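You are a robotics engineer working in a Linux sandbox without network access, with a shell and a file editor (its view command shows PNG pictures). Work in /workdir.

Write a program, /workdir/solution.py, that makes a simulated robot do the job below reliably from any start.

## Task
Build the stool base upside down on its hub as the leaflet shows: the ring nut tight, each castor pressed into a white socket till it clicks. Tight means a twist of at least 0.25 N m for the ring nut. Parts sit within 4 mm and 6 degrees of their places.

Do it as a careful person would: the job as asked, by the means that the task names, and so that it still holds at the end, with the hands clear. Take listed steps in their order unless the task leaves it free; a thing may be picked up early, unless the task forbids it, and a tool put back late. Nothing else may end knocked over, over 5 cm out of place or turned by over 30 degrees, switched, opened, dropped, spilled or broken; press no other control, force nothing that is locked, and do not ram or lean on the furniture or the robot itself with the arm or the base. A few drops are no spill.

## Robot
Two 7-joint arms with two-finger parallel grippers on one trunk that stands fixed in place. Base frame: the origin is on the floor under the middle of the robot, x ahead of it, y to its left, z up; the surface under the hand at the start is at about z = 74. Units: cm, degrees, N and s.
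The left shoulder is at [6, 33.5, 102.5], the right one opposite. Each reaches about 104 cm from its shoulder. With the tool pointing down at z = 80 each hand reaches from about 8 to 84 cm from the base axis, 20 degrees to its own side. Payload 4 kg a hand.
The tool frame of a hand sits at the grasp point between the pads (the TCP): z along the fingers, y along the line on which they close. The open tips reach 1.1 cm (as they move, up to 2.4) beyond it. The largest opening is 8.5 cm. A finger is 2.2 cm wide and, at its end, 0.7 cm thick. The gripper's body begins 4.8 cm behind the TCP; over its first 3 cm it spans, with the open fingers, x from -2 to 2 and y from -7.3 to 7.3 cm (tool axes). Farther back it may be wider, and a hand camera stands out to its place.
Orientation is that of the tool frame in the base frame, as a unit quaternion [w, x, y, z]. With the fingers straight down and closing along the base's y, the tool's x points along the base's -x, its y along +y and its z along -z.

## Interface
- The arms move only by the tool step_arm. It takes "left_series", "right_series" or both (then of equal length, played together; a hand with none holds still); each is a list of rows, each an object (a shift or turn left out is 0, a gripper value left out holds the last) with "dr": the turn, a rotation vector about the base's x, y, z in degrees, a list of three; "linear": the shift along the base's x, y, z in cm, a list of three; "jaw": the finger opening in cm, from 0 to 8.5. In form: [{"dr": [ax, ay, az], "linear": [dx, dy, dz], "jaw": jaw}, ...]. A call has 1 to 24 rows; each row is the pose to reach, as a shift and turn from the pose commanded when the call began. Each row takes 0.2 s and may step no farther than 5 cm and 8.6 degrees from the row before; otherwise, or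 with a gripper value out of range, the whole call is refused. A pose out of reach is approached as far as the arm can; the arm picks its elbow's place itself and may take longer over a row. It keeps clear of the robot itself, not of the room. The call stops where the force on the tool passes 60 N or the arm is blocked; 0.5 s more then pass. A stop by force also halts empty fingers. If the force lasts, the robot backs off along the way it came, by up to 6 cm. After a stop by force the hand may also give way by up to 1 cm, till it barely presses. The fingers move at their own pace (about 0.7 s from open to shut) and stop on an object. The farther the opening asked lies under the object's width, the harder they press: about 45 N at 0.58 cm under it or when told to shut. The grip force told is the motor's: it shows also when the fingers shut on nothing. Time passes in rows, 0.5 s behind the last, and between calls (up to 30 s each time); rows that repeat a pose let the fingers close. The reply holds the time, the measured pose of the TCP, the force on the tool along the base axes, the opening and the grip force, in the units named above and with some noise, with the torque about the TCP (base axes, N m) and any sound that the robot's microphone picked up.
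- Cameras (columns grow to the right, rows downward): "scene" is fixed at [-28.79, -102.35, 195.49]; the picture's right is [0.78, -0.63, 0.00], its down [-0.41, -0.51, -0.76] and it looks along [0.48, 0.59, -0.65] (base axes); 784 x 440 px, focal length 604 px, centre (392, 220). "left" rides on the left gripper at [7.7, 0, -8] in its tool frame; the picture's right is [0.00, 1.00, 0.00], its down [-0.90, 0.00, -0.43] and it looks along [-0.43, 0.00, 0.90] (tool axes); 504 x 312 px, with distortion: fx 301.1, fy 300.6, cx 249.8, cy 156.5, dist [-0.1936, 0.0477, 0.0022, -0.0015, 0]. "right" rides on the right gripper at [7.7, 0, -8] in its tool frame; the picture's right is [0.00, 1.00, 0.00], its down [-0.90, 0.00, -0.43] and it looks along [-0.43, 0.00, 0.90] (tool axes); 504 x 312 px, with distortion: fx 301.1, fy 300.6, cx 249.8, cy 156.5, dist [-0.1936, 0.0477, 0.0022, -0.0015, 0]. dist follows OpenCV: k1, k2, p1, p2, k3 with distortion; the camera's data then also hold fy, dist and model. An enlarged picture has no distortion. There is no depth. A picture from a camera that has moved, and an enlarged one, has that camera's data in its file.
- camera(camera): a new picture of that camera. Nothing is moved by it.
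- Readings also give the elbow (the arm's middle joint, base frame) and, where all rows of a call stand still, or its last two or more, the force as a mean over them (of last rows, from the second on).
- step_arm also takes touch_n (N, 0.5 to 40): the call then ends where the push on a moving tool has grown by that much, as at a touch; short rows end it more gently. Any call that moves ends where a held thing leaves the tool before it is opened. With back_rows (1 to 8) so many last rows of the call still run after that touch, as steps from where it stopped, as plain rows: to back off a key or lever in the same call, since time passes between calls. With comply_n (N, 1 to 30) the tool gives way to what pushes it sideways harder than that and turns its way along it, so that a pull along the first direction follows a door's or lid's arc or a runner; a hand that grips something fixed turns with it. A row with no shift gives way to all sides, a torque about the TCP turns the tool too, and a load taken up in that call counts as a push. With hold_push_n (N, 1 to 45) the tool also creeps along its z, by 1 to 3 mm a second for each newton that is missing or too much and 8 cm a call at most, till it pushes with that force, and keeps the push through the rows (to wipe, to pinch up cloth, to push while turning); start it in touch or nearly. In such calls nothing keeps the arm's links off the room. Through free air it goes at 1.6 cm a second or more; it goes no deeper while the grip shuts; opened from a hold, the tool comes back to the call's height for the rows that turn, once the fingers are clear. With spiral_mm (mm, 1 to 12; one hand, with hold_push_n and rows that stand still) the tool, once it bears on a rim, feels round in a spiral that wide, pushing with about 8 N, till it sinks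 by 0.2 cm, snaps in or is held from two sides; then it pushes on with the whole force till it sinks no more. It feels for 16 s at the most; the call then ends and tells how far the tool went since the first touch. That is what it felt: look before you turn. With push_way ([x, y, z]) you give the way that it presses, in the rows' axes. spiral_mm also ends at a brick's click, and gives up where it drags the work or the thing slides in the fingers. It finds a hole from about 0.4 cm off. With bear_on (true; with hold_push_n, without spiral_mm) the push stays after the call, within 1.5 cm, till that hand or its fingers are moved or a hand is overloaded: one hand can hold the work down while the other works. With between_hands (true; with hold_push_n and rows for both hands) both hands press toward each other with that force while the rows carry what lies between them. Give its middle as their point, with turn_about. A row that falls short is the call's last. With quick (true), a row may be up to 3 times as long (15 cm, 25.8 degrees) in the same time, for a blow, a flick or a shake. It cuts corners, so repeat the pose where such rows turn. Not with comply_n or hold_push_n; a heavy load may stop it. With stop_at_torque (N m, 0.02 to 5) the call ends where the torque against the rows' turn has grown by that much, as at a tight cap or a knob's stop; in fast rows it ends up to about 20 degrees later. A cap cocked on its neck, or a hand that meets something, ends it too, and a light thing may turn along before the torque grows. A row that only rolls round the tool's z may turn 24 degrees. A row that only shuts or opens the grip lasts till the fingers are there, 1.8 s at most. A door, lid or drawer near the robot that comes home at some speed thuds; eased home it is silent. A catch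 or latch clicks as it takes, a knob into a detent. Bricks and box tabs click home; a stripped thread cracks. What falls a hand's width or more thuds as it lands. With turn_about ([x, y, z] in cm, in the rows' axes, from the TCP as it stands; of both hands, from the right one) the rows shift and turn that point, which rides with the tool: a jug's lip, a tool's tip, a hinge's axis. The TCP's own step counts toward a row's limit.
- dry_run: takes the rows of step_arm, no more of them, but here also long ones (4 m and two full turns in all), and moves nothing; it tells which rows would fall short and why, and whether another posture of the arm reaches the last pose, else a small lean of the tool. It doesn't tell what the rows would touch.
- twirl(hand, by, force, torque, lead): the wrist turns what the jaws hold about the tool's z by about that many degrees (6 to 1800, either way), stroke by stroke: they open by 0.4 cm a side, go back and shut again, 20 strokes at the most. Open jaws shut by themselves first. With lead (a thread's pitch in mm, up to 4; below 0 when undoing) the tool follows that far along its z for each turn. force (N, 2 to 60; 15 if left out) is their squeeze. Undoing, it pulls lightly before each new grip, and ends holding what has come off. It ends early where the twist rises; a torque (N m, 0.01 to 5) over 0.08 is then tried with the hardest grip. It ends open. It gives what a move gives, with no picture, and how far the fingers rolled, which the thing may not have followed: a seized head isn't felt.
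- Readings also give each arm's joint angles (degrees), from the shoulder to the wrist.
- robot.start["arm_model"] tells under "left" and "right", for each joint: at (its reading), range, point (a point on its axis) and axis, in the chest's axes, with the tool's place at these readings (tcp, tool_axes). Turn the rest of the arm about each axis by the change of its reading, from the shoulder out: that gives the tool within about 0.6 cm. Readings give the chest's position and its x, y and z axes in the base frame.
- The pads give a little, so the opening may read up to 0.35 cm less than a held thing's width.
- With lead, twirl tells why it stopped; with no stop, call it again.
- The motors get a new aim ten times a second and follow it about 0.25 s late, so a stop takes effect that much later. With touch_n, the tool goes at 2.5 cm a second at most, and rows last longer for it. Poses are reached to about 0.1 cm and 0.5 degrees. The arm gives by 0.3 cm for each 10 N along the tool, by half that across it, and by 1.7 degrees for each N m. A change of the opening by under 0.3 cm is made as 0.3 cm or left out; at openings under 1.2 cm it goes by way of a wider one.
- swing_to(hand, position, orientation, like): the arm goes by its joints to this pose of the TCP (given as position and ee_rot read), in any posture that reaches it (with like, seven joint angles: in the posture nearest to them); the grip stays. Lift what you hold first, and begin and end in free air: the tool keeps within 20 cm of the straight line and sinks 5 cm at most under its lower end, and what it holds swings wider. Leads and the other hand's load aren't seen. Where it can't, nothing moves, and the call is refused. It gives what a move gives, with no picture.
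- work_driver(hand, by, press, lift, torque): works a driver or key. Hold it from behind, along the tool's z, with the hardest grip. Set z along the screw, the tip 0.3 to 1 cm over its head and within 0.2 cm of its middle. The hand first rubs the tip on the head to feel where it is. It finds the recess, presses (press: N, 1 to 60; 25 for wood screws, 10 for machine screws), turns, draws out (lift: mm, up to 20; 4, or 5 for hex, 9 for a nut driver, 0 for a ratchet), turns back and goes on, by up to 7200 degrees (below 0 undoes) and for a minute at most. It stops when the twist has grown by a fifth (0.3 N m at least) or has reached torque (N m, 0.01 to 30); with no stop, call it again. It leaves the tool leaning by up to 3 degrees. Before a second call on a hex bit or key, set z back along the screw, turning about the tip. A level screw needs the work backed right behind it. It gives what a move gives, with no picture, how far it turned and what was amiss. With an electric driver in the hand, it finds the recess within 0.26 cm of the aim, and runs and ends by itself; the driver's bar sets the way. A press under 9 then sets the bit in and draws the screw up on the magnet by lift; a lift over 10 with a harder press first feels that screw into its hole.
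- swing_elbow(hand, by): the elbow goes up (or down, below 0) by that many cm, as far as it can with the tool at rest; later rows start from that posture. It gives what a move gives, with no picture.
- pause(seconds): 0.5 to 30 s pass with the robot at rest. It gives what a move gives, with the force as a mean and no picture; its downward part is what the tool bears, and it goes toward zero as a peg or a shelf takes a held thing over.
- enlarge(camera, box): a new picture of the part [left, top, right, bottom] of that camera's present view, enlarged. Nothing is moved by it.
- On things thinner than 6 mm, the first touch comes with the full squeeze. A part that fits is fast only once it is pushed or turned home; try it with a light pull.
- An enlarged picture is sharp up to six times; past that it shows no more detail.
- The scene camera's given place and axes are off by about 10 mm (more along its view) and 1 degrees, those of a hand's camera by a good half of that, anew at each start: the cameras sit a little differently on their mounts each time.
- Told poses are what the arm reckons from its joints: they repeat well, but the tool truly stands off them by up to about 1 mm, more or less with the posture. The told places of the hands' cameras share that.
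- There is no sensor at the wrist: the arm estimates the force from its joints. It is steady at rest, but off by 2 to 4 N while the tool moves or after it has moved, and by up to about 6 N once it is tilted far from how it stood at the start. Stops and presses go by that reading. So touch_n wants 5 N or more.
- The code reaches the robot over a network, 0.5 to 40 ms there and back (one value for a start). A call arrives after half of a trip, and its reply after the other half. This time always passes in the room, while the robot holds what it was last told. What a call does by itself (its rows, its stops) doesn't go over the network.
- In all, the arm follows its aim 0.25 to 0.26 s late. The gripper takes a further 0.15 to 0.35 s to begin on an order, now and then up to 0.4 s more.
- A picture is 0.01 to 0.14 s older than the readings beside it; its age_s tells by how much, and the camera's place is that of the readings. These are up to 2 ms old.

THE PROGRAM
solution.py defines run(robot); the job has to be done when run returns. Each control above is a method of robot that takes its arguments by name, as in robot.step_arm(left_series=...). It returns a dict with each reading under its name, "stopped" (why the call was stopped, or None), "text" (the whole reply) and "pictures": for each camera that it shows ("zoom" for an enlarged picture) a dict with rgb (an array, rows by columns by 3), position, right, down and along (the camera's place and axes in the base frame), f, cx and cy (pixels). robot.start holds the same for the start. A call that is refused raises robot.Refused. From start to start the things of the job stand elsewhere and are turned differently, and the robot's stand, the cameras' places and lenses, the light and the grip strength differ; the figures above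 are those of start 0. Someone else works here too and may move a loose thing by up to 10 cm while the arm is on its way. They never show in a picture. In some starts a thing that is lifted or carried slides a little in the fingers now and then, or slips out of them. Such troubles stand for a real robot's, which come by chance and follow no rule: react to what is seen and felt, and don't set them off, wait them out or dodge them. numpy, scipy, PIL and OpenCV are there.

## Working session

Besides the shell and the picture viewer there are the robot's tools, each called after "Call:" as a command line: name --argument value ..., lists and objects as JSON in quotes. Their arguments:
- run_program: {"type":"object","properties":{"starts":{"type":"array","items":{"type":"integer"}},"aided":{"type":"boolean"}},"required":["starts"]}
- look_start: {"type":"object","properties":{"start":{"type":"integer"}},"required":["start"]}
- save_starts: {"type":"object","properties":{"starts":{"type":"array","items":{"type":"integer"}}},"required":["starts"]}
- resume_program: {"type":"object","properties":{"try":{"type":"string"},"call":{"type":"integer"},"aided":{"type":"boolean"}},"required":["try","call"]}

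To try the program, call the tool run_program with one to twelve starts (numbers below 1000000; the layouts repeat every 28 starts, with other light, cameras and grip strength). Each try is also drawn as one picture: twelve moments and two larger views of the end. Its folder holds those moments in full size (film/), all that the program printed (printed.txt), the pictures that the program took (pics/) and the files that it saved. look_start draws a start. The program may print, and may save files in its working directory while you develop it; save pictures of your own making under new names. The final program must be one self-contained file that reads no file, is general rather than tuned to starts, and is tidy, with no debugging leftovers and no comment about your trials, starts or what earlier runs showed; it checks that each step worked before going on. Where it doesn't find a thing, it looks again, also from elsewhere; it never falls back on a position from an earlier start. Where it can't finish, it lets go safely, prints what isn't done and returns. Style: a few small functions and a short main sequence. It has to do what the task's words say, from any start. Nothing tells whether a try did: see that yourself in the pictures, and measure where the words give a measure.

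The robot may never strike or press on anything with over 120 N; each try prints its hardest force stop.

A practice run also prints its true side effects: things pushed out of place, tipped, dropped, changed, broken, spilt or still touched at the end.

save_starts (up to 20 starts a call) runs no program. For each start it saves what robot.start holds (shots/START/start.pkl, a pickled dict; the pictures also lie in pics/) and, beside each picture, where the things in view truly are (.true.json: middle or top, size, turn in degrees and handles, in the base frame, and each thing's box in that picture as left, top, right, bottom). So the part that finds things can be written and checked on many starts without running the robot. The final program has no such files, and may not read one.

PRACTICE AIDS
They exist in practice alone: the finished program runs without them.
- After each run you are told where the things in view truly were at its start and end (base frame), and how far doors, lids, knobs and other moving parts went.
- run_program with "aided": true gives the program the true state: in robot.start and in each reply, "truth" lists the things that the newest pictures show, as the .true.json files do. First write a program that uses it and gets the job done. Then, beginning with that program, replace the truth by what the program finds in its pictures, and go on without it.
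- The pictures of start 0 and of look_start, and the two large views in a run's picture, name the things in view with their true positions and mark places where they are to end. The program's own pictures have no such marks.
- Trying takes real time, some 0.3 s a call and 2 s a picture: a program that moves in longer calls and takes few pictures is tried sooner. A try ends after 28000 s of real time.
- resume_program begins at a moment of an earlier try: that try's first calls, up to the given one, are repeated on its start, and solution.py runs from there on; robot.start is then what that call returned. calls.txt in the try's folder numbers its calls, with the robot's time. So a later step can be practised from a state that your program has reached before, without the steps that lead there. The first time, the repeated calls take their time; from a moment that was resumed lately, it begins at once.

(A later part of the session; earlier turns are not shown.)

```bash
cd /workdir; cat src/40_view.py src/45_find.py
```

```text
# ---------------------------------------------------------------- pictures

MARGIN = 32         # pixels of padding round the tables of a view


def colours_at(image, pixels):
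    return cv2.remap(image, *np.float32(pixels).transpose(2, 0, 1), cv2.INTER_LINEAR, borderMode=cv2.BORDER_REPLICATE)


class View:
    """What a hand's camera shows, joined from enlarged pictures, with the fingers masked."""

    def __init__(self, hand, tiles):
        self.hand, self.tool, self.gap = hand, hand.pose, hand.gap
        self.screens = [(fingers(round(self.gap, 1)), self.tool)]
        self.told = frame(tiles[0]["position"], [tiles[0][key] for key in ("right", "down", "along")])
        self.f = tiles[0]["f"]
        corners = np.array([(np.array([(0, 0), t["rgb"].shape[1::-1]]) - (t["cx"], t["cy"])) * self.f / t["f"] for t in tiles])
        self.centre = -corners[:, 0].min(0) - 0.5
        self.size = np.round(corners[:, 1].max(0) - corners[:, 0].min(0)).astype(int)
        rgb, shown = np.zeros((*self.size[::-1], 3), np.float32), np.zeros(self.size[::-1], bool)
        for tile in tiles:
            scale = self.f / tile["f"]
            warp = np.c_[scale * np.eye(2), self.centre - scale * (np.array([tile["cx"], tile["cy"]]) - 0.5)]
            part = cv2.warpAffine(np.dstack([tile["rgb"], np.ones(tile["rgb"].shape[:2])]).astype(np.float32), warp, self.size)
            new, part = part[..., 3] > 0.99, part[..., :3]
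            both = shown & new & (part.min(2) > 15)
            rgb[new] = part[new] * (np.median(rgb[both] / part[both]) if both.any() else 1)
            shown |= new
        self.image = cv2.GaussianBlur(np.sqrt(rgb * 255), (0, 0), 1)
        self.shown = cv2.erode(shown.astype(np.uint8), np.ones((9, 9)), borderValue=0)
        self.clear, self.tables = self.shown.copy(), {}
        for piece in finger_corners(self.gap):
            outline = cv2.convexHull(self.pixels(put(inv(self.camera) @ self.tool, piece)).astype(np.int32))
            cv2.fillConvexPoly(self.clear, outline, 0)
            cv2.polylines(self.clear, [outline], True, 0, int(self.f / 50))

    @property
    def camera(self):
        return self.told @ self.hand.mount

    def pixels(self, seen):
        """The pixels of points in the camera's frame."""
        return seen[..., :2] / np.maximum(seen[..., 2:], 1) * self.f + self.centre

    def project(self, T, edges):
        """For edge samples in the frame T: their pixels, the ways across them in the picture, and their places for the camera."""
        M = inv(self.camera) @ T
        seen = put(M, edges[:, :3])
        return self.pixels(seen), unit(np.cross(edges[:, 3:6] @ M[:3, :3].T, seen)[:, :2]), seen

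    def sample(self, picture, points):
        """What a map of the view holds at these points of the room, and which of them are in clear sight."""
        u, v = np.clip(self.pixels(put(inv(self.camera), points)), 0, self.size - 1).astype(int).T
        return picture[v, u], self.clear[v, u] > 0

    def table(self, level):
        """Maps, at 1 / 2**level size, of the evidence in per cent for an edge in each of eight directions."""
        if level not in self.tables:
            image, fine = self.image, max(level - 2, 0)
            for _ in range(fine):
                image = cv2.pyrDown(image)
            gx, gy = (cv2.Sobel(image, -1, *k) / 8 for k in ((1, 0), (0, 1)))
            xx, yy, xy = (gx * gx).sum(2), (gy * gy).sum(2), (gx * gy).sum(2)
            way, strength = np.arctan2(2 * xy, xx - yy) / 2, (xx + yy) / (xx + yy + 40)
            step = 2 ** (level - fine)
            edges = np.array([cv2.GaussianBlur(cv2.dilate(strength * np.cos(way - k * np.pi / 8) ** 8, np.ones((step + 1,) * 2))
                                               [::step, ::step], (0, 0), 0.7) for k in range(8)])
            evidence = (edges - edges.mean(0) - 0.04) * self.clear[::2 ** level, ::2 ** level]
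            self.tables[level] = np.pad(np.int8(np.round(100 * evidence)), ((0, 0), (MARGIN, MARGIN), (MARGIN, MARGIN)))
        return self.tables[level]

    def lookup(self, seen, ways, tolerance):
        """The table for a tolerance in cm, its scale, and where in it edges at these places of the camera's frame fall."""
        level = int(np.clip(np.round(np.log2(tolerance * self.f / norm(seen[0].mean(0)))), 1, 5))
        table = self.table(level)
        u, v = np.moveaxis(self.pixels(seen) / 2 ** level + MARGIN + 0.5, -1, 0).astype(int)
        return table, 2 ** level, np.ravel_multi_index((ways, v, u), table.shape, mode="clip")

    def nearest_edges(self, at, across, reach):
        """From each pixel, how far along its line the likeliest edge is, and how clear that is."""
        steps = np.arange(-reach - 2, reach + 3)
        line = at[:, None] + across[:, None] * steps[:, None]
        profile = sum(colours_at(self.image, line + aside * across[:, None, ::-1] * (1, -1)) for aside in (-1.5, 0, 1.5))
        slope = norm(profile[:, 2:] - profile[:, :-2], axis=2) / 6
        a, b, c = slope[:, :-2], slope[:, 1:-1], slope[:, 2:]
        off = steps[2:-2] + np.clip((a - c) / np.minimum(2 * (a - 2 * b + c), -1e-6), -0.5, 0.5)
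        strength = np.where((b >= a) & (b >= c) & (b > 1.5), b / (b + 5), 0)
        best = np.arange(len(at)), (strength * np.exp(-(off / (0.7 * reach)) ** 2)).argmax(1)
        return off[best], strength[best]


# ---------------------------------------------------------------- finding things

@lru_cache(None)
def template(shape, sight):
    """Evenly spread samples (place, direction, length) of the outline that is seen from one side."""
    spacing = shape.radius / 25
    seen = shape.outline(shape.middle + 30 * SIGHTS[sight], spacing)
    picked = np.append(seen, 0)[np.linspace(0, len(seen) - 1, 96).astype(int)]
    return np.float32(np.c_[shape.edges[picked, :6], np.full(96, shape.edges[seen, 12].clip(spacing).sum() / 96)])


def directions(along, seen):
    """Which of the eight directions in the picture edges have that run along these ways at these places of a camera's frame."""
    across = np.cross(along, seen)
    return np.round(np.arctan2(across[..., 1], across[..., 0]) * (8 / np.pi)).astype(int) % 8


def lookups(shape, poses, view, tolerance, stride=1):
    """A view's table at this tolerance, its scale, where in it the samples of each pose fall, and their weight."""
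    M = inv(view.camera) @ poses
    middle, turn = put(M, shape.middle), M[:, :3, :3].transpose(0, 2, 1)
    sights, which = np.unique((-np.einsum("nij,nj->ni", turn, middle) @ SIGHTS.T).argmax(1), return_inverse=True)
    samples = np.array([template(shape, sight)[::stride] for sight in sights])[which]
    seen = put(M, samples[..., :3])
    return *view.lookup(seen, directions(samples[..., 3:6] @ turn, seen), tolerance), samples[:, 0, 6] * stride


def rate(shape, poses, views, tolerance):
    """The evidence for each pose in the views."""
    found = [lookups(shape, poses, view, tolerance) for view in views]
    return sum(table.take(index).sum(1) * weight for table, _, index, weight in found)


def scan(shape, turns, places, views, tolerance):
    """The evidence for each of the turns at each place."""
    evidence = np.zeros((len(places), len(turns)), np.float32)
    cell = min(norm(view.camera[:3, 3] - places.mean(0)) for view in views) / 6
    cells = np.unique((places - places.min(0)) // cell, axis=0, return_inverse=True)[1].ravel()
    for k in range(cells.max() + 1):
        group = np.flatnonzero(cells == k)
        middle = places[group].mean(0)
        for view in views:
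            pixels = view.pixels(put(inv(view.camera), np.vstack([middle, places[group]])))
            if (abs(pixels[0] / view.size - 0.5) < 0.6).all():
                table, scale, index, weight = lookups(shape, pose(middle) @ turns, view, tolerance, 2)
                shifts = np.round((pixels[1:] - pixels[0]) / scale).astype(int) @ (1, table.shape[2])
                shifts, which = np.unique(shifts, return_inverse=True)
                evidence[group] += np.array([table.take(index + shift, mode="clip").sum(1) * weight for shift in shifts])[which]
    return evidence


def settle(shape, poses, views, tolerance, plausible=lambda poses: 1):
    """The best pose that a random search finds round the given ones."""
    for size in tolerance * np.geomspace(1.3, 0.4, 5):
        poses = poses[np.argsort(-rate(shape, poses, views, size) * plausible(poses))[:8]]
        steps = random.normal(size=(2, 240, 3)) * random.uniform(0.2, 1, (2, 240, 1)) * size
        steps[:, :8] = 0
        poses = poses[np.arange(240) % len(poses)] @ pose(shape.middle) @ pose(steps[0], steps[1] * 110 / shape.radius) @ pose(-shape.middle)
    return poses[np.argmax(rate(shape, poses, views, 0.4 * tolerance) * plausible(poses))]


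def in_line(view, point, radius, things):
    """Those of the things that may hide a ball round a point."""
    eye = view.camera[:3, 3]
    middles = np.reshape([put(T, shape.middle) for shape, T in things], (-1, 3)) - eye
    along = np.clip(middles @ unit(point - eye), 0, norm(point - eye))
    return [thing for thing, off in zip(things, norm(middles - np.outer(along, unit(point - eye)), axis=1)) if off < radius + thing[0].radius]


def visible_edges(shape, T, view, others, spacing=None):
    """The samples of a shape's edges that are in the picture and hidden by nothing known."""
    eye = view.camera[:3, 3]
    local_eye = put(inv(T), eye)
    edges = shape.edges[shape.outline(local_eye, spacing or max(3 * norm(local_eye - shape.middle) / view.f, shape.radius / 45))]
    u, v = np.clip(view.pixels(put(inv(view.camera) @ T, edges[:, :3])), 0, view.size - 1).astype(int).T
    edges = edges[view.shown[v, u] > 0]
    for other, place in [] if others is None else in_line(view, put(T, shape.middle), shape.radius, [*view.screens, *others]):
        edges = edges[~other.hides(put(inv(place) @ T, edges[:, :3]), put(inv(place), eye), 0.05)]
    return edges


def fit(shape, T, views, others=(), reach=0.25, trust=(1, 1, 1, 10, 10, 10), axes=np.eye(4)):
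    """Draw a pose onto the edges of the views; also gives the share of its outline that lies on edges.

    The trust tells how far off it may be, in cm and degrees, along and about the given axes."""
    prior, axes = T, np.kron(np.eye(2), axes[:3, :3])
    stiffness = axes @ np.diag(1 / np.square(trust)) @ axes.T
    for turn, span in enumerate(reach * 0.7 ** np.arange(7)):
        if turn % 4 == 0:
            samples = [(view, edges) for view in views if len(edges := visible_edges(shape, T, view, others)) > 5]
        middle = put(T, shape.middle)
        H, g = stiffness.copy(), stiffness @ np.r_[put(prior, shape.middle) - middle, turn_between(T, prior)]
        hits = []
        for view, edges in samples:
            at, across, seen = view.project(T, edges)
            pixel = seen[:, 2] / view.f
            steps = max(3, int(span / pixel.mean()))
            off, strength = view.nearest_edges(at, across, steps)
            normal = np.c_[across, -np.sum(across * seen[:, :2], 1) / seen[:, 2]] @ view.camera[:3, :3].T
            J = np.c_[normal, np.radians(np.cross(put(T, edges[:, :3]) - middle, normal))]
            weight = strength / (1 + (off / (0.3 * steps)) ** 2) ** 2 / (pixel + 0.04) ** 2
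            H, g = H + J.T @ (J * weight[:, None]), g + J.T @ (weight * off * pixel)
            hits += list((abs(off) < np.maximum(1.3, 0.04 / pixel)) & (strength > 0.3))
        step = np.linalg.solve(H, g)
        T = pose(step[:3]) @ turned_about(T, middle, step[3:])
    return T, float(sum(hits)) / (len(hits) + 5)


def best(fits):
    return max(fits, key=lambda found: found[1])


def track(shape, T, views, others, trust, axes=np.eye(4)):
    """Like fit, but first searches at random all round the pose, two or three times as far as it is trusted."""
    trust, middle, guides = np.array(trust, float), put(T, shape.middle), []
    for view in views:
        if len(edges := visible_edges(shape, T, view, others)) > 5:
            edges, M = edges[::len(edges) // 100 + 1], inv(view.camera) @ T
            guides.append((view, edges[:, :3], directions(edges[:, 3:6] @ M[:3, :3].T, put(M, edges[:, :3]))))
    steps, spread = np.zeros((1, 6)), max(*trust[:3], *np.radians(trust[3:]) * shape.radius / 2)
    for size in np.geomspace(1.3, 0.07 / spread, 6):
        steps = np.vstack([steps, steps[np.arange(700) % len(steps)] + random.normal(size=(700, 6)) * size])
        poses = pose(middle) @ pose((steps * trust)[:, :3] @ axes[:3, :3].T, (steps * trust)[:, 3:] @ axes[:3, :3].T) @ pose(-middle) @ T
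        evidence = -0.6 * len(guides) * np.sum(steps ** 2, 1)
        for view, points, ways in guides:
            table, _, index = view.lookup(put(inv(view.camera) @ poses, points), ways, 0.55 * size * spread)
            evidence += table.take(index).mean(1)
        order = np.argsort(-evidence)[:30]
        steps = steps[order]
    return best(fit(shape, start, views, others, reach, trust, axes) for start, reach in ((poses[order[0]], 0.12), (T, 0.3)))


def aligned(view, shape, T, others, trust=0.2):
    """A view shifted so that it shows a shape just at this pose, if it shows it at all."""
    seen, support = track(shape, T, [view], others, (trust, trust, trust, 0.1, 0.1, 0.1))
    view = copy(view)
    if support > 0.4:
        view.told = pose((T - seen)[:3, 3]) @ view.told
    return view


def lattice(low, high, step):
    return np.stack(np.meshgrid(*[np.arange(a, b + 1e-6, step) for a, b in zip(low, high)]), -1).reshape(-1, 3)


def pads_seen(view):
    """The middle of the finger pads in a view's camera frame, or None where they don't stand out."""
    pads = Shape(*map(hull, finger_corners(view.gap)[::4]))
    fits = [fit(pads, view.tool @ pose(shift * Z), [view], None, 0.2, (1, 1, 1, 0.3, 0.3, 0.3)) for shift in (-0.3, 0, 0.3)]
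    T, support = best(fits)
    return put(inv(view.camera), T[:3, 3]) if support > 0.7 else None


def calibrate(hub, sightings):
    """Set the cameras' mounts so that the sightings (view, pose) of the hub and of the pads agree; gives the hub's pose."""
    hands = list({view.hand: None for view, _ in sightings})
    hubs, pads = [(view, inv(view.camera) @ T) for view, T in sightings], []

    def unpack(x):
        return hub @ pose(x[:3], (0, 0, x[3])), dict(zip(hands, (pose(m[:3], m[3:]) for m in x[4:].reshape(-1, 6))))

    def errors(x):
        (true_hub, mounts), rows = unpack(x), [x[4:] / 0.6]
        for view, seen in hubs:
            T = view.told @ mounts[view.hand] @ seen
            rows += [(T - true_hub)[:3, 3] / 0.06, turn_between(true_hub, T) / 0.25]
        return np.concatenate(rows + [(put(view.told @ mounts[view.hand], seen) - view.tool[:3, 3]) / 0.05 for view, seen in pads])
    for first in (True, False):
        hub, mounts = unpack(least_squares(errors, np.zeros(4 + 6 * len(hands)), loss="soft_l1").x)
        for hand in hands:
            hand.mount = mounts[hand]
        pads = [(view, seen) for view, _ in hubs if first and (seen := pads_seen(view)) is not None]
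    return hub


def about(point, turns):
    return pose(point) @ turns @ pose(-np.asarray(point))


def clearance(points, things, limit=3.0):
    """The distance, up to a limit, from each point to the nearest of the things (shape, pose)."""
    flat = points.reshape(-1, 3)
    gaps, low, high = np.full(len(flat), float(limit)), flat.min(0), flat.max(0)
    for shape, T in things:
        middle = put(T, shape.middle)
        if norm(middle - np.clip(middle, low, high)) < shape.radius + limit:
            local = put(inv(T), flat)
            near = np.flatnonzero(((local > shape.low - limit) & (local < shape.high + limit)).all(1))
            gaps[near] = np.minimum(gaps[near], shape.distance(local[near]))
    return gaps.reshape(points.shape[:-1])


def plausible(shape, poses, things):
    """A factor that is 1 for poses that rest on the things, and less for those that reach into them or float."""
    gap = clearance(put(poses, shape.skin[::1 if len(poses) == 1 else 4]), things, 1).min(1)
    gap = np.minimum(gap, clearance(put(poses, shape.corners), things, 1).min(1))
    return np.clip(np.minimum(1.3 + 1.5 * gap, 1.15 - 0.4 * gap), 0.01, 1)


STEM_LINE = np.outer(np.linspace(-1.7, -0.2, 6), Z)
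STEM_TURNS = about(WHEEL, spin(X, [0, 180])[:, None] @ spin(Y, np.arange(0, 360, 3)))


def gleam(poses, views):
    """How much of a thin bright streak the views show along the stem of a castor in each pose."""
    total, points = 0, put(poses, STEM_LINE).reshape(-1, 3)
    for view in views:
        eye = view.camera[:3, 3]
        size = int(0.45 * view.f / norm(eye - points.mean(0)))
        dot = cv2.getStructuringElement(cv2.MORPH_ELLIPSE, (2 * size + 1,) * 2)
        streaks = cv2.morphologyEx(view.image.mean(2), cv2.MORPH_TOPHAT, dot)
        bright, clear = view.sample(cv2.blur(np.minimum(streaks, 40), (size + 1,) * 2), points)
        way = unit(eye - points)[:, None] * np.arange(0.5, 7, 0.3)[:, None]
        local = put(inv(poses[0]), (points[:, None] + way).reshape(-1, 3)).reshape(way.shape) - WHEEL
        hidden = ((np.hypot(local[..., 0], local[..., 2]) < 2.1) & (abs(local[..., 1]) < 2.2)).any(1)
        total = total + ((bright - 3) * (clear & ~hidden)).reshape(len(poses), -1).mean(1)
    return total / len(views)


def stem_guesses(T, views, things, hub):
    """A castor, either way round, turned about its axle till its stem is in a hole of the rails or where the views show it."""
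    for poses in T @ STEM_TURNS:
        to_hole = norm(put(poses, -2.1 * Z)[:, None] - put(hub, RAIL_HOLES), axis=-1).min(1)
        gap = clearance(put(poses, STEM_LINE), things, 2).min(1)
        likely = (gleam(poses, views) + 3) * np.interp(gap, (0.05, 0.3, 0.5, 0.8), (0, 1, 1, 0.7))
        yield poses[to_hole.argmin() if to_hole.min() < 0.55 else likely.argmax()]


def stem_evidence(poses, views, things):
    """For a castor in each pose, how many cm of the outline of its stem the views show, less those they belie."""
    evidence = np.zeros(len(poses))
    for view in views:
        axle = put(poses[0], WHEEL)
        others, step = in_line(view, axle, 5, things) + [(WHEELS, poses[0])], 0.06 * view.f / norm(view.camera[:3, 3] - axle)
        image = cv2.GaussianBlur(view.image, (0, 0), 0.4 * step)
        for i, T in enumerate(poses):
            if len(edges := visible_edges(STEM, T, view, others, 0.15)):
                at, across, _ = view.project(T, edges)
                along = across[:, ::-1] * (1, -1)
                colours = colours_at(image, at[:, None] + step * np.stack([across, -across, along, -along], 1))
                over, by = norm(colours[:, ::2] - colours[:, 1::2], axis=2).T
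                evidence[i] += 0.15 * np.sum((over - by) / (over + by + 10) - 0.2)
    return evidence


def with_stem(T, views, things):
    """A castor turned about its axle, or end for end, if close views clearly show its stem elsewhere."""
    poses, views = (T @ STEM_TURNS).reshape(-1, 4, 4), [aligned(view, WHEELS, T, things) for view in views]
    sunk = np.maximum(0.25 - clearance(put(poses, STEM_LINE), things, 1).min(1), 0)
    evidence = stem_evidence(poses, views, things) - 4 * sunk
    if evidence.max() < evidence[0] + 0.8:
        return T
    return fit(CASTOR.shape, poses[evidence.argmax()], views, things, 0.12, (0.1, 0.1, 0.1, 2, 2, 2))[0]


def tidied(kind, T):
    """A socket that seems to stand nearly upright does so quite; a lying one, being round, is taken to lie on its -y side."""
    if kind is not SOCKET:
        return T
    if abs(T[2, 2]) > 0.9:
        return turned_about(T, put(T, kind.shape.middle), np.degrees(np.cross(T[:3, 2], Z * np.sign(T[2, 2]))))
    return T @ spin(Z, -np.degrees(np.arctan2(T[2, 0], T[2, 1])))


def polish(kind, poses, views, things, hub):
    """The best fit near the given poses, and its support."""
    shape, tolerance = kind.shape, kind.tolerance
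    fits = [fit(shape, settle(shape, poses, views, tolerance), views, things, 0.6 * tolerance)]
    if kind is CASTOR and fits[0][1] > 0.35:
        fits = [fit(shape, T, views, things, 0.12, (1, 1, 1, 2, 2, 2)) for T in stem_guesses(fits[0][0], views, things, hub)]
    return best((T, support * plausible(shape, T[None], things)[0]) for T, support in fits)


def colour_maps(kind, views, hub):
    """For each view that has the board in it: the view, and where it shows the kind's colour as judged against the board's."""
    for view in views:
        board, clear = view.sample(view.image, put(hub, lattice((-18, -43, BOARD), (21, 43, BOARD), 1)))
        if clear.sum() > 40:
            r, g, b = np.moveaxis(2 * np.log((view.image + 1) / np.percentile(board[clear], 60, axis=0)), 2, 0)
            yield view, np.float32(kind.colour((r + g + b) / 3, r - b, r - g))


def coloured(kind, points, maps):
    """Which of the points have the kind's colour close by in most views."""
    votes, voters = np.zeros(len(points)), np.zeros(len(points))
    for view, match in maps:
        size = int(1.3 * kind.shape.radius.clip(0, 3.5) * view.f / norm(view.camera[:3, 3] - points, axis=1).min())
        match, clear = view.sample(cv2.blur(match, (size, size)), points)
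        votes, voters = votes + (match > 0.08) * clear, voters + clear
    return votes > 0.6 * voters


def colour_share(kind, T, maps):
    """How much of a part at this pose has the kind's colour in the views."""
    match, clear = np.hstack([view.sample(match, put(T, kind.shape.skin)) for view, match in maps])
    return match @ clear / (clear.sum() + 1)


def search(kind, views, low, high, things, hub):
    """Yields the fits of a kind in a region, roughly the likeliest first; what the caller adds to the things is left out."""
    shape = kind.shape
    places = lattice((*low[:2], hub[2, 3] + TABLE), high, 1.5 * kind.tolerance)
    middles = places + put(kind.turns[0], shape.middle)
    maps = list(colour_maps(kind, views, hub))
    keep = np.flatnonzero(coloured(kind, middles, maps))
    keep = keep[clearance(middles[keep], things, shape.radius + 1) < shape.radius + 0.5] if len(keep) else keep
    if not len(keep):
        return
    places, middles, evidence = places[keep], middles[keep], scan(shape, kind.turns, places[keep], views, kind.tolerance)
    peaks = evidence.max(1) / (1 + sum(view.sample(view.clear, middles)[1] for view in views))
    while True:
        peaks[clearance(middles, things, 1) < -0.2] = 0
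        if peaks.max() <= 0:
            return
        near = np.flatnonzero(norm(places[:, :2] - places[peaks.argmax(), :2], axis=1) < 0.3 * shape.radius + 0.8)
        seeing = [view for view in views if (abs(view.pixels(put(inv(view.camera), middles[peaks.argmax()])) / view.size - 0.5) < 0.5).all()]
        poses, value = pose(places[near[evidence[near].argmax(0)]]) @ kind.turns, evidence[near].max(0)
        fits = []
        for rest in range(kind.rests.max() + 1):
            left = kind.rests == rest
            for _ in range(2):
                if left.any() and seeing and not any(support > 0.72 for _, support in fits):
                    first = np.flatnonzero(left)[value[left].argmax()]
                    alike = left & (np.einsum("nij,ij->n", poses[:, :3, :3], poses[first, :3, :3]) > 2.5)
                    fits.append(polish(kind, poses[alike], seeing, things, hub))
                    left &= ~alike
        peaks[near] = 0
        known = [put(T, shape.middle) for other, T in things if other is shape]
        fits = [(T, support) for T, support in fits
                if colour_share(kind, T, maps) > 0.15 and all(norm(put(T, shape.middle) - middle) > 1.3 for middle in known)]
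        if fits:
            yield best(fits)


def hub_near(view, low, high, yaws):
    """The best fit of the hub in a region."""
    places, turns = lattice(low, high, 0.6), spin(Z, yaws)
    evidence, fits = scan(HUB, turns, places, [view], 0.45), []
    while len(fits) < 4 and evidence.max() > 0:
        order = np.argsort(-evidence.max(1))[:8]
        poses = pose(places[order]) @ turns[evidence[order].argmax(1)]
        fits.append(fit(HUB, settle(HUB, poses, [view], 0.35), [view]))
        evidence[norm(places - places[order[0]], axis=1) < 4] = 0
    return best(fits + [(None, 0)])
```

```bash
cd /workdir; cat src/50_hand.py src/70_job.py
```

```text
# ---------------------------------------------------------------- hands

class Trouble(Exception):
    """A step didn't work out."""


TRAVEL_HEIGHT, HOVER = SURFACE + 19, 6.5
CLUTTER = SURFACE + 8.5         # how high things may reach whose place isn't known


class Hand:
    def __init__(self, robot, name):
        self.robot, self.name, self.side = robot, name, 1 if name == "left" else -1
        self.shoulder = SHOULDER * (1, self.side, 1)
        self.post = tool_pose((38, 48 * self.side, 112), 0, 10)     # where it waits and watches
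        self.mount, self.drift = pose(), pose()                     # the camera's error, and what is left of that at the post
        self.held, self.clicked = None, False
        self.read(robot.start)

    def read(self, reply):
        w, *turn = reply[self.name + "_ee_rot"]
        self.pose = pose(reply[self.name + "_position"], Rotation.from_quat([*turn, w]).as_rotvec(degrees=True))
        self.gap, self.joints = reply[self.name + "_finger_gap"], np.array(reply[self.name + "_joint angles"])
        self.force = np.array(reply[self.name + "_force"])
        self.clicked |= any(line.startswith("heard") and "snap" in line for line in reply["text"].splitlines())
        return reply

    def call(self, control, **arguments):
        try:
            return self.read(getattr(self.robot, control)(**arguments))
        except self.robot.Refused as why:
            raise Trouble(str(why)) from None

    def step(self, rows, **options):
        return self.call("step_arm", **{self.name + "_series": rows}, **options)

    def jaw(self, opening):
        if abs(opening - self.gap) > 0.15:
            self.step([{"jaw": float(min(opening, 8.5))}])

    def move(self, T, pace=3.5, **options):
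        """Go straight to a pose, at so many cm a row; tells why the move was stopped, if it was."""
        for _ in range(6):
            shift, turn = T[:3, 3] - self.pose[:3, 3], turn_between(self.pose, T)
            count = int(max(norm(shift) / pace, norm(turn) / 7)) + 1
            rows = [{"linear": (shift * k / count).tolist(), "dr": (turn * k / count).tolist()} for k in range(1, min(count, 24) + 1)]
            stopped = self.step(rows, **options)["stopped"]
            if stopped or count <= 24:
                return stopped

    def reach(self, T, within=0.5, **options):
        """Go straight to a pose and make sure of being there."""
        for tries in range(4):
            off = norm(T[:3, 3] - self.pose[:3, 3]) + norm(turn_between(self.pose, T)) / 10
            if off < max(within, (0, 0.16, 0.25, 0.5)[tries]):
                return
            if stopped := self.move(T, **options):
                raise Trouble(f"the {self.name} hand was stopped: {stopped}")
        raise Trouble(f"the {self.name} hand fell short")

    def above(self, T, height=TRAVEL_HEIGHT):
        """Poses over the given ones at the height for swings, drawn in as far as the arm needs."""
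        T = raised(T, np.maximum(height - T[..., 2, 3], 0))
        wrist = put(T, -HAND * Z) - self.shoulder
        spare = np.sqrt(np.maximum((UPPER + FORE - 3) ** 2 - wrist[..., 2:] ** 2, 0)) - norm(wrist[..., :2], axis=-1, keepdims=True)
        return pose(unit(wrist * (1, 1, 0)) * np.clip(spare, -15, 0)) @ T

    def posture(self, T, sink=0.0, height=TRAVEL_HEIGHT):
        """For poses that the tool comes down to, and sinks under: the joint angles above them, and the slack on the way."""
        (q, slack), *lower = (postures(self.side, P) for P in (self.above(T, height), T, raised(T, -sink)))
        for lower_q, lower_slack in lower:
            slack = np.where(abs(lower_q - q).max(-1) < 70, np.minimum(slack, lower_slack), -99)
        chosen = np.arange(len(T)), (np.minimum(slack, 15) - (0, 2, 2, 5, 5)).argmax(1)
        return q[chosen], slack[chosen]

    def effort(self, T):
        """How awkward it is to work at these poses; infinite where it can't be done."""
        lean, slack = angle(T[..., :3, 2], -Z), np.zeros(T.shape[:-2])
        near = (lean < 62) & (norm(put(T, -HAND * Z) - self.shoulder, axis=-1) < UPPER + FORE - 1)
        if near.any():
            slack[near] = self.posture(raised(T[near], HOVER), HOVER)[1]
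        return np.where(slack > 5, np.maximum(20 - slack, 0) / 6 + (lean / 45) ** 3, np.inf)

    def points(self):
        """Points all over the hand and what it holds, in the tool's frame."""
        load = [put(self.held.in_hand, self.held.shape.skin)] if self.held else []
        return np.vstack([hand_points(self.gap), *load])

    def sweep(self, T, grip):
        """Points that the hand passes as it comes down to a pose and shuts in a grip."""
        way = np.array([T, raised(T, HOVER), (raised(T, HOVER) + self.above(T)) / 2, self.above(T)])
        return np.vstack([put(T, hand_points(grip.width)), *put(way, hand_points(grip.opening))])

    def pose_at(self, joints):
        start = self.robot.start
        return frame(start["chest position"], start["chest axes"]) @ forward(start["arm_model"][self.name], joints)

    def swing(self, T, joints, splits=4):
        """Go to a pose by the joints, in shorter legs if the robot won't do it in one."""
        x, y, z, w = Rotation.from_matrix(T[:3, :3]).as_quat()
        try:
            reply = self.call("swing_to", hand=self.name, position=T[:3, 3].tolist(), orientation=[w, x, y, z], like=joints.tolist())
        except Trouble:
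            if not splits:
                raise
            halfway = (self.joints + joints) / 2
            self.swing(self.pose_at(halfway[None])[0], halfway, splits - 1)
            return self.swing(T, joints, splits - 1)
        if reply["stopped"]:
            raise Trouble(f"the {self.name} arm's swing was stopped: {reply['stopped']}")

    def route(self, joints, lift, things):
        """The room on a swing to these joint angles, with the arm drawn up halfway by so many degrees, and its angles there."""
        halfway = (self.joints + joints) / 2 - lift * np.eye(7)[1]
        path = self.pose_at(np.vstack([np.linspace(self.joints, halfway, 9), np.linspace(halfway, joints, 9)])[1:-1])
        points = put(path, self.points())
        return min(clearance(points, things, 2.5).min(), points[..., 2].min() - CLUTTER) - lift / 50, lift, halfway

    def travel(self, T, things, sink=0.0):
        """Rise, swing over as high as the things ask for, and come down to a pose."""
        for height in (TRAVEL_HEIGHT, TRAVEL_HEIGHT + 7):
            self.reach(self.above(self.pose, height), 1.5)
            joints = self.posture(T[None], sink, height)[0][0]
            room, lift, halfway = max(self.route(joints, lift, things) for lift in (0, 12, 25, 40))
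            if room > 1:
                break
        if lift:
            self.swing(self.pose_at(halfway[None])[0], halfway)
        self.swing(self.above(T, height), joints)
        self.reach(T)

    def viewpoint(self, point, distance, heading, slant, things):
        """A pose from which the camera sees a point, as nearly as may be toward a heading and at a slant from the vertical."""
        aside, steeper = (a.ravel() for a in np.meshgrid(np.arange(-180, 180, 10), np.arange(-20, 21, 5)))
        T = tool_pose((0, 0, 0), heading + aside, slant + steeper - LENS_TILT)
        T = pose(point - put(T @ LENS, distance * Z)) @ T
        cost = 0.3 * abs(aside) + abs(steeper) + np.where(self.posture(T)[1] > 6, 0, np.inf)
        for i in np.argsort(cost)[:np.isfinite(cost).sum()]:
            if clearance(put(T[i], self.points()), things).min() > 2.5:
                return T[i]
        raise Trouble(f"the {self.name} camera can't get a view")

    def look(self, point=None, radius=0.0):
        """The camera's whole view, or the ball round a point, as sharp as it can be had."""
        lens = self.robot.start["pictures"][self.name]
        size = np.array(lens["rgb"].shape[1::-1], float)
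        centre = half = size / 2
        self.call("pause", seconds=0.5)
        if self.held and self.gap < 1:
            raise Trouble(f"the {self.held.kind.name} has slipped out")
        if point is not None:
            seen = put(inv(self.pose @ LENS @ self.mount), point)
            ray = np.clip(seen[:2] / max(seen[2], 1), -1, 1)
            pixel = ray * lens["f"] * (1 + np.polyval([lens["dist"][1], lens["dist"][0], 0], ray @ ray)) + (lens["cx"], lens["cy"])
            half = half * np.clip(radius * lens["f"] / norm(seen) / half[1], 1 / 6, 1)
            centre = np.clip(pixel, half, size - half)
        spans = [(-1, 0.05), (-0.05, 1)] if half[0] > size[0] / 8 else [(-1, 1)]
        boxes = [np.round(centre + half * np.transpose([across, down])).ravel().tolist() for down in spans for across in spans]
        return View(self, [self.robot.enlarge(camera=self.name, box=box)["pictures"]["zoom"] for box in boxes])




# ---------------------------------------------------------------- the job

YAWS = spin(Z, np.arange(0, 360, 15))
TWIST = 0.5     # N m, for the ring nut


def lower(hand, goal):
    """Lower the held part toward its goal till it bears on something; tells how far over the goal it is then."""
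    hand.move(raised(goal @ inv(hand.held.in_hand), -0.25), 0.25, touch_n=10)
    return (hand.pose @ hand.held.in_hand - goal)[2, 3]


def insert(bench, hand, base, seats, height, slack=0.35):
    """Line the held part up and lower it into a seat, feeling round if it bears on the rim; gives that seat."""
    for attempt in range(3):
        seat = bench.line_up(hand, base, seats, height)
        if (left := lower(hand, base.pose @ seat)) > slack and attempt:
            hand.step([{}] * 2, hold_push_n=10, spiral_mm=3, push_way=[0, 0, -1])
            left = lower(hand, base.pose @ seat)
        if left < slack or hand.clicked:
            return seat
        hand.move(raised(hand.pose, height), 0.5, touch_n=20)
    raise Trouble(f"the {hand.held.kind.name} wouldn't go in")


def press(hand):
    """Press the held part down, harder each time, till it clicks. The aim leans inward, as the arm gives outward."""
    way = 0.15 * unit((hand.shoulder - hand.pose[:3, 3]) * (1, 1, 0)) - Z
    for preload, force in ((0, 25), (0, 40), (1, 40)):
        if preload and not hand.clicked:
            hand.step([{"linear": (preload * way).tolist()}])
        if not hand.clicked:
            hand.step([{"linear": (0.3 * k * way).tolist()} for k in range(1, 25)], touch_n=force)
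    if not hand.clicked:
        raise Trouble(f"the {hand.held.kind.name} didn't click")


def back_off(hand):
    hand.reach(raised(hand.pose, HOVER), pace=2)
    hand.jaw(8.5)


def confirm(bench, hand, part, base, seat):
    """Make sure, from other sides too if need be, that a part is seen in its seat."""
    for heading in (None, -40, 150):
        part.pose = base.pose @ seat
        if heading:
            bench.face(hand, part.middle, 28, heading, 25)
        views = bench.register(base, bench.sight(hand, part.middle, part.shape.radius + 3), part, part.pose)
        if bench.inspect(part, views, 0.48) and part.sits_at(base.pose @ seat):
            return
    raise Trouble(f"the {part.kind.name} doesn't sit in its place")


def leave(bench, hand, base, seat):
    """Let go of a part, lift the hand and make sure that it has stayed in its seat; gives it."""
    part = hand.held
    bench.let_go(hand)
    back_off(hand)
    confirm(bench, hand, part, base, seat)
    return part


def clear_seats(bench):
    """Move aside what lies where the legs are to go."""
    for _ in range(8):
        blockers = bench.in_the_way(put(bench.hub @ SEATS, LEG.shape.skin), 2, *bench.loose(LEG))
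        if not any(bench.set_aside(part) for part in blockers):
            return


def fit_leg(bench):
    clear_seats(bench)
    _, hand, _, _, goal = bench.fetch(LEG, np.array([bench.hub @ seat for _, seat in bench.vacancies(LEG)]))
    seat = insert(bench, hand, bench.hub_part, inv(bench.hub) @ goal[None], 4.3)
    leave(bench, hand, bench.hub_part, seat).fitted = True


def lay_plate(bench):
    hand = bench.fetch(PLATE, bench.hub @ YAWS).hand
    leave(bench, hand, bench.hub_part, insert(bench, hand, bench.hub_part, YAWS, 4)).fitted = True


def start_nut(bench):
    """Lay the ring nut on the thread, unless it is there; gives it."""
    for nut in bench.loose(NUT):
        if norm(nut.middle - put(bench.hub, (NUT_LOOSE + NUT_HOME) / 2 * Z)) < 0.8:
            return nut
    seats = raised(YAWS, NUT_LOOSE + 0.2)
    hand = bench.fetch(NUT, bench.hub @ seats).hand
    return leave(bench, hand, bench.hub_part, raised(insert(bench, hand, bench.hub_part, seats, 2), -0.2))


def screw_nut(bench):
    nut = start_nut(bench)
    grips = tool_pose(put(bench.hub, (NUT_LOOSE + 1.4) * Z), np.arange(0, 360, 30))
    _, hand, T = min(((effort, hand, T) for hand in bench.hands for effort, T in zip(hand.effort(grips), grips)), key=lambda way: way[0])
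    bench.go(hand, raised(T, 4), 4)
    hand.jaw(7.6)
    hand.reach(T, 0.15, pace=0.5, touch_n=12)
    if not any("torque" in str(hand.call("twirl", hand=hand.name, by=720, force=15, torque=TWIST, lead=2.5)["stopped"]) for _ in range(4)):
        raise Trouble("the ring nut doesn't get tight")
    back_off(hand)
    confirm(bench, hand, nut, bench.hub_part, NUT.seats[0])
    nut.fitted = True


def fit_socket(bench):
    leg, seat = bench.vacancies(SOCKET)[0]
    seats = raised(seat @ YAWS, 1)          # the fingers let it drop the last bit
    hand = bench.fetch(SOCKET, leg.pose @ seats).hand
    leave(bench, hand, leg, raised(insert(bench, hand, leg, seats, 1.8, 0.45), -1)).fitted = True


def fit_castor(bench):
    socket, seat = bench.vacancies(CASTOR)[0]
    _, hand, castor, _, _ = bench.fetch(CASTOR, socket.pose @ seat @ YAWS)
    seat = insert(bench, hand, socket, seat @ YAWS, 2.7, 0.8)
    press(hand)
    bench.let_go(hand)
    castor.pose, castor.fitted = socket.pose @ seat, True
    back_off(hand)


def persist(bench, step, kind=None):
    """Do a step, as long as it is still called for; after a trouble, sort things out and try again."""
    for bench.setbacks in range(10):
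        try:
            if bench.setbacks:
                bench.recover()
            if kind is None or bench.vacancies(kind):
                step(bench)
            return
        except Trouble as trouble:
            print(f"{step.__name__}: {trouble}")
    raise Trouble(f"{step.__name__} failed time and again")


STEPS = ((LEG, fit_leg), (PLATE, lay_plate), (NUT, screw_nut), (SOCKET, fit_socket), (CASTOR, fit_castor))


def run(robot):
    bench = Bench(robot)
    try:
        persist(bench, Bench.survey)
        for kind, step in STEPS:
            while bench.vacancies(kind):
                persist(bench, step, kind)
        print("The stool base is built.")
    except Trouble as trouble:
        left = [f"{count} x {kind.name}" for kind, _ in STEPS if (count := kind.count - len(bench.fitted(kind)))]
        print(f"Gave up, as {trouble}. Not fitted: {', '.join(left)}.")
    for hand in bench.hands:
        with suppress(Trouble):
            bench.release(hand)
        with suppress(Trouble):
            bench.park(hand)
```

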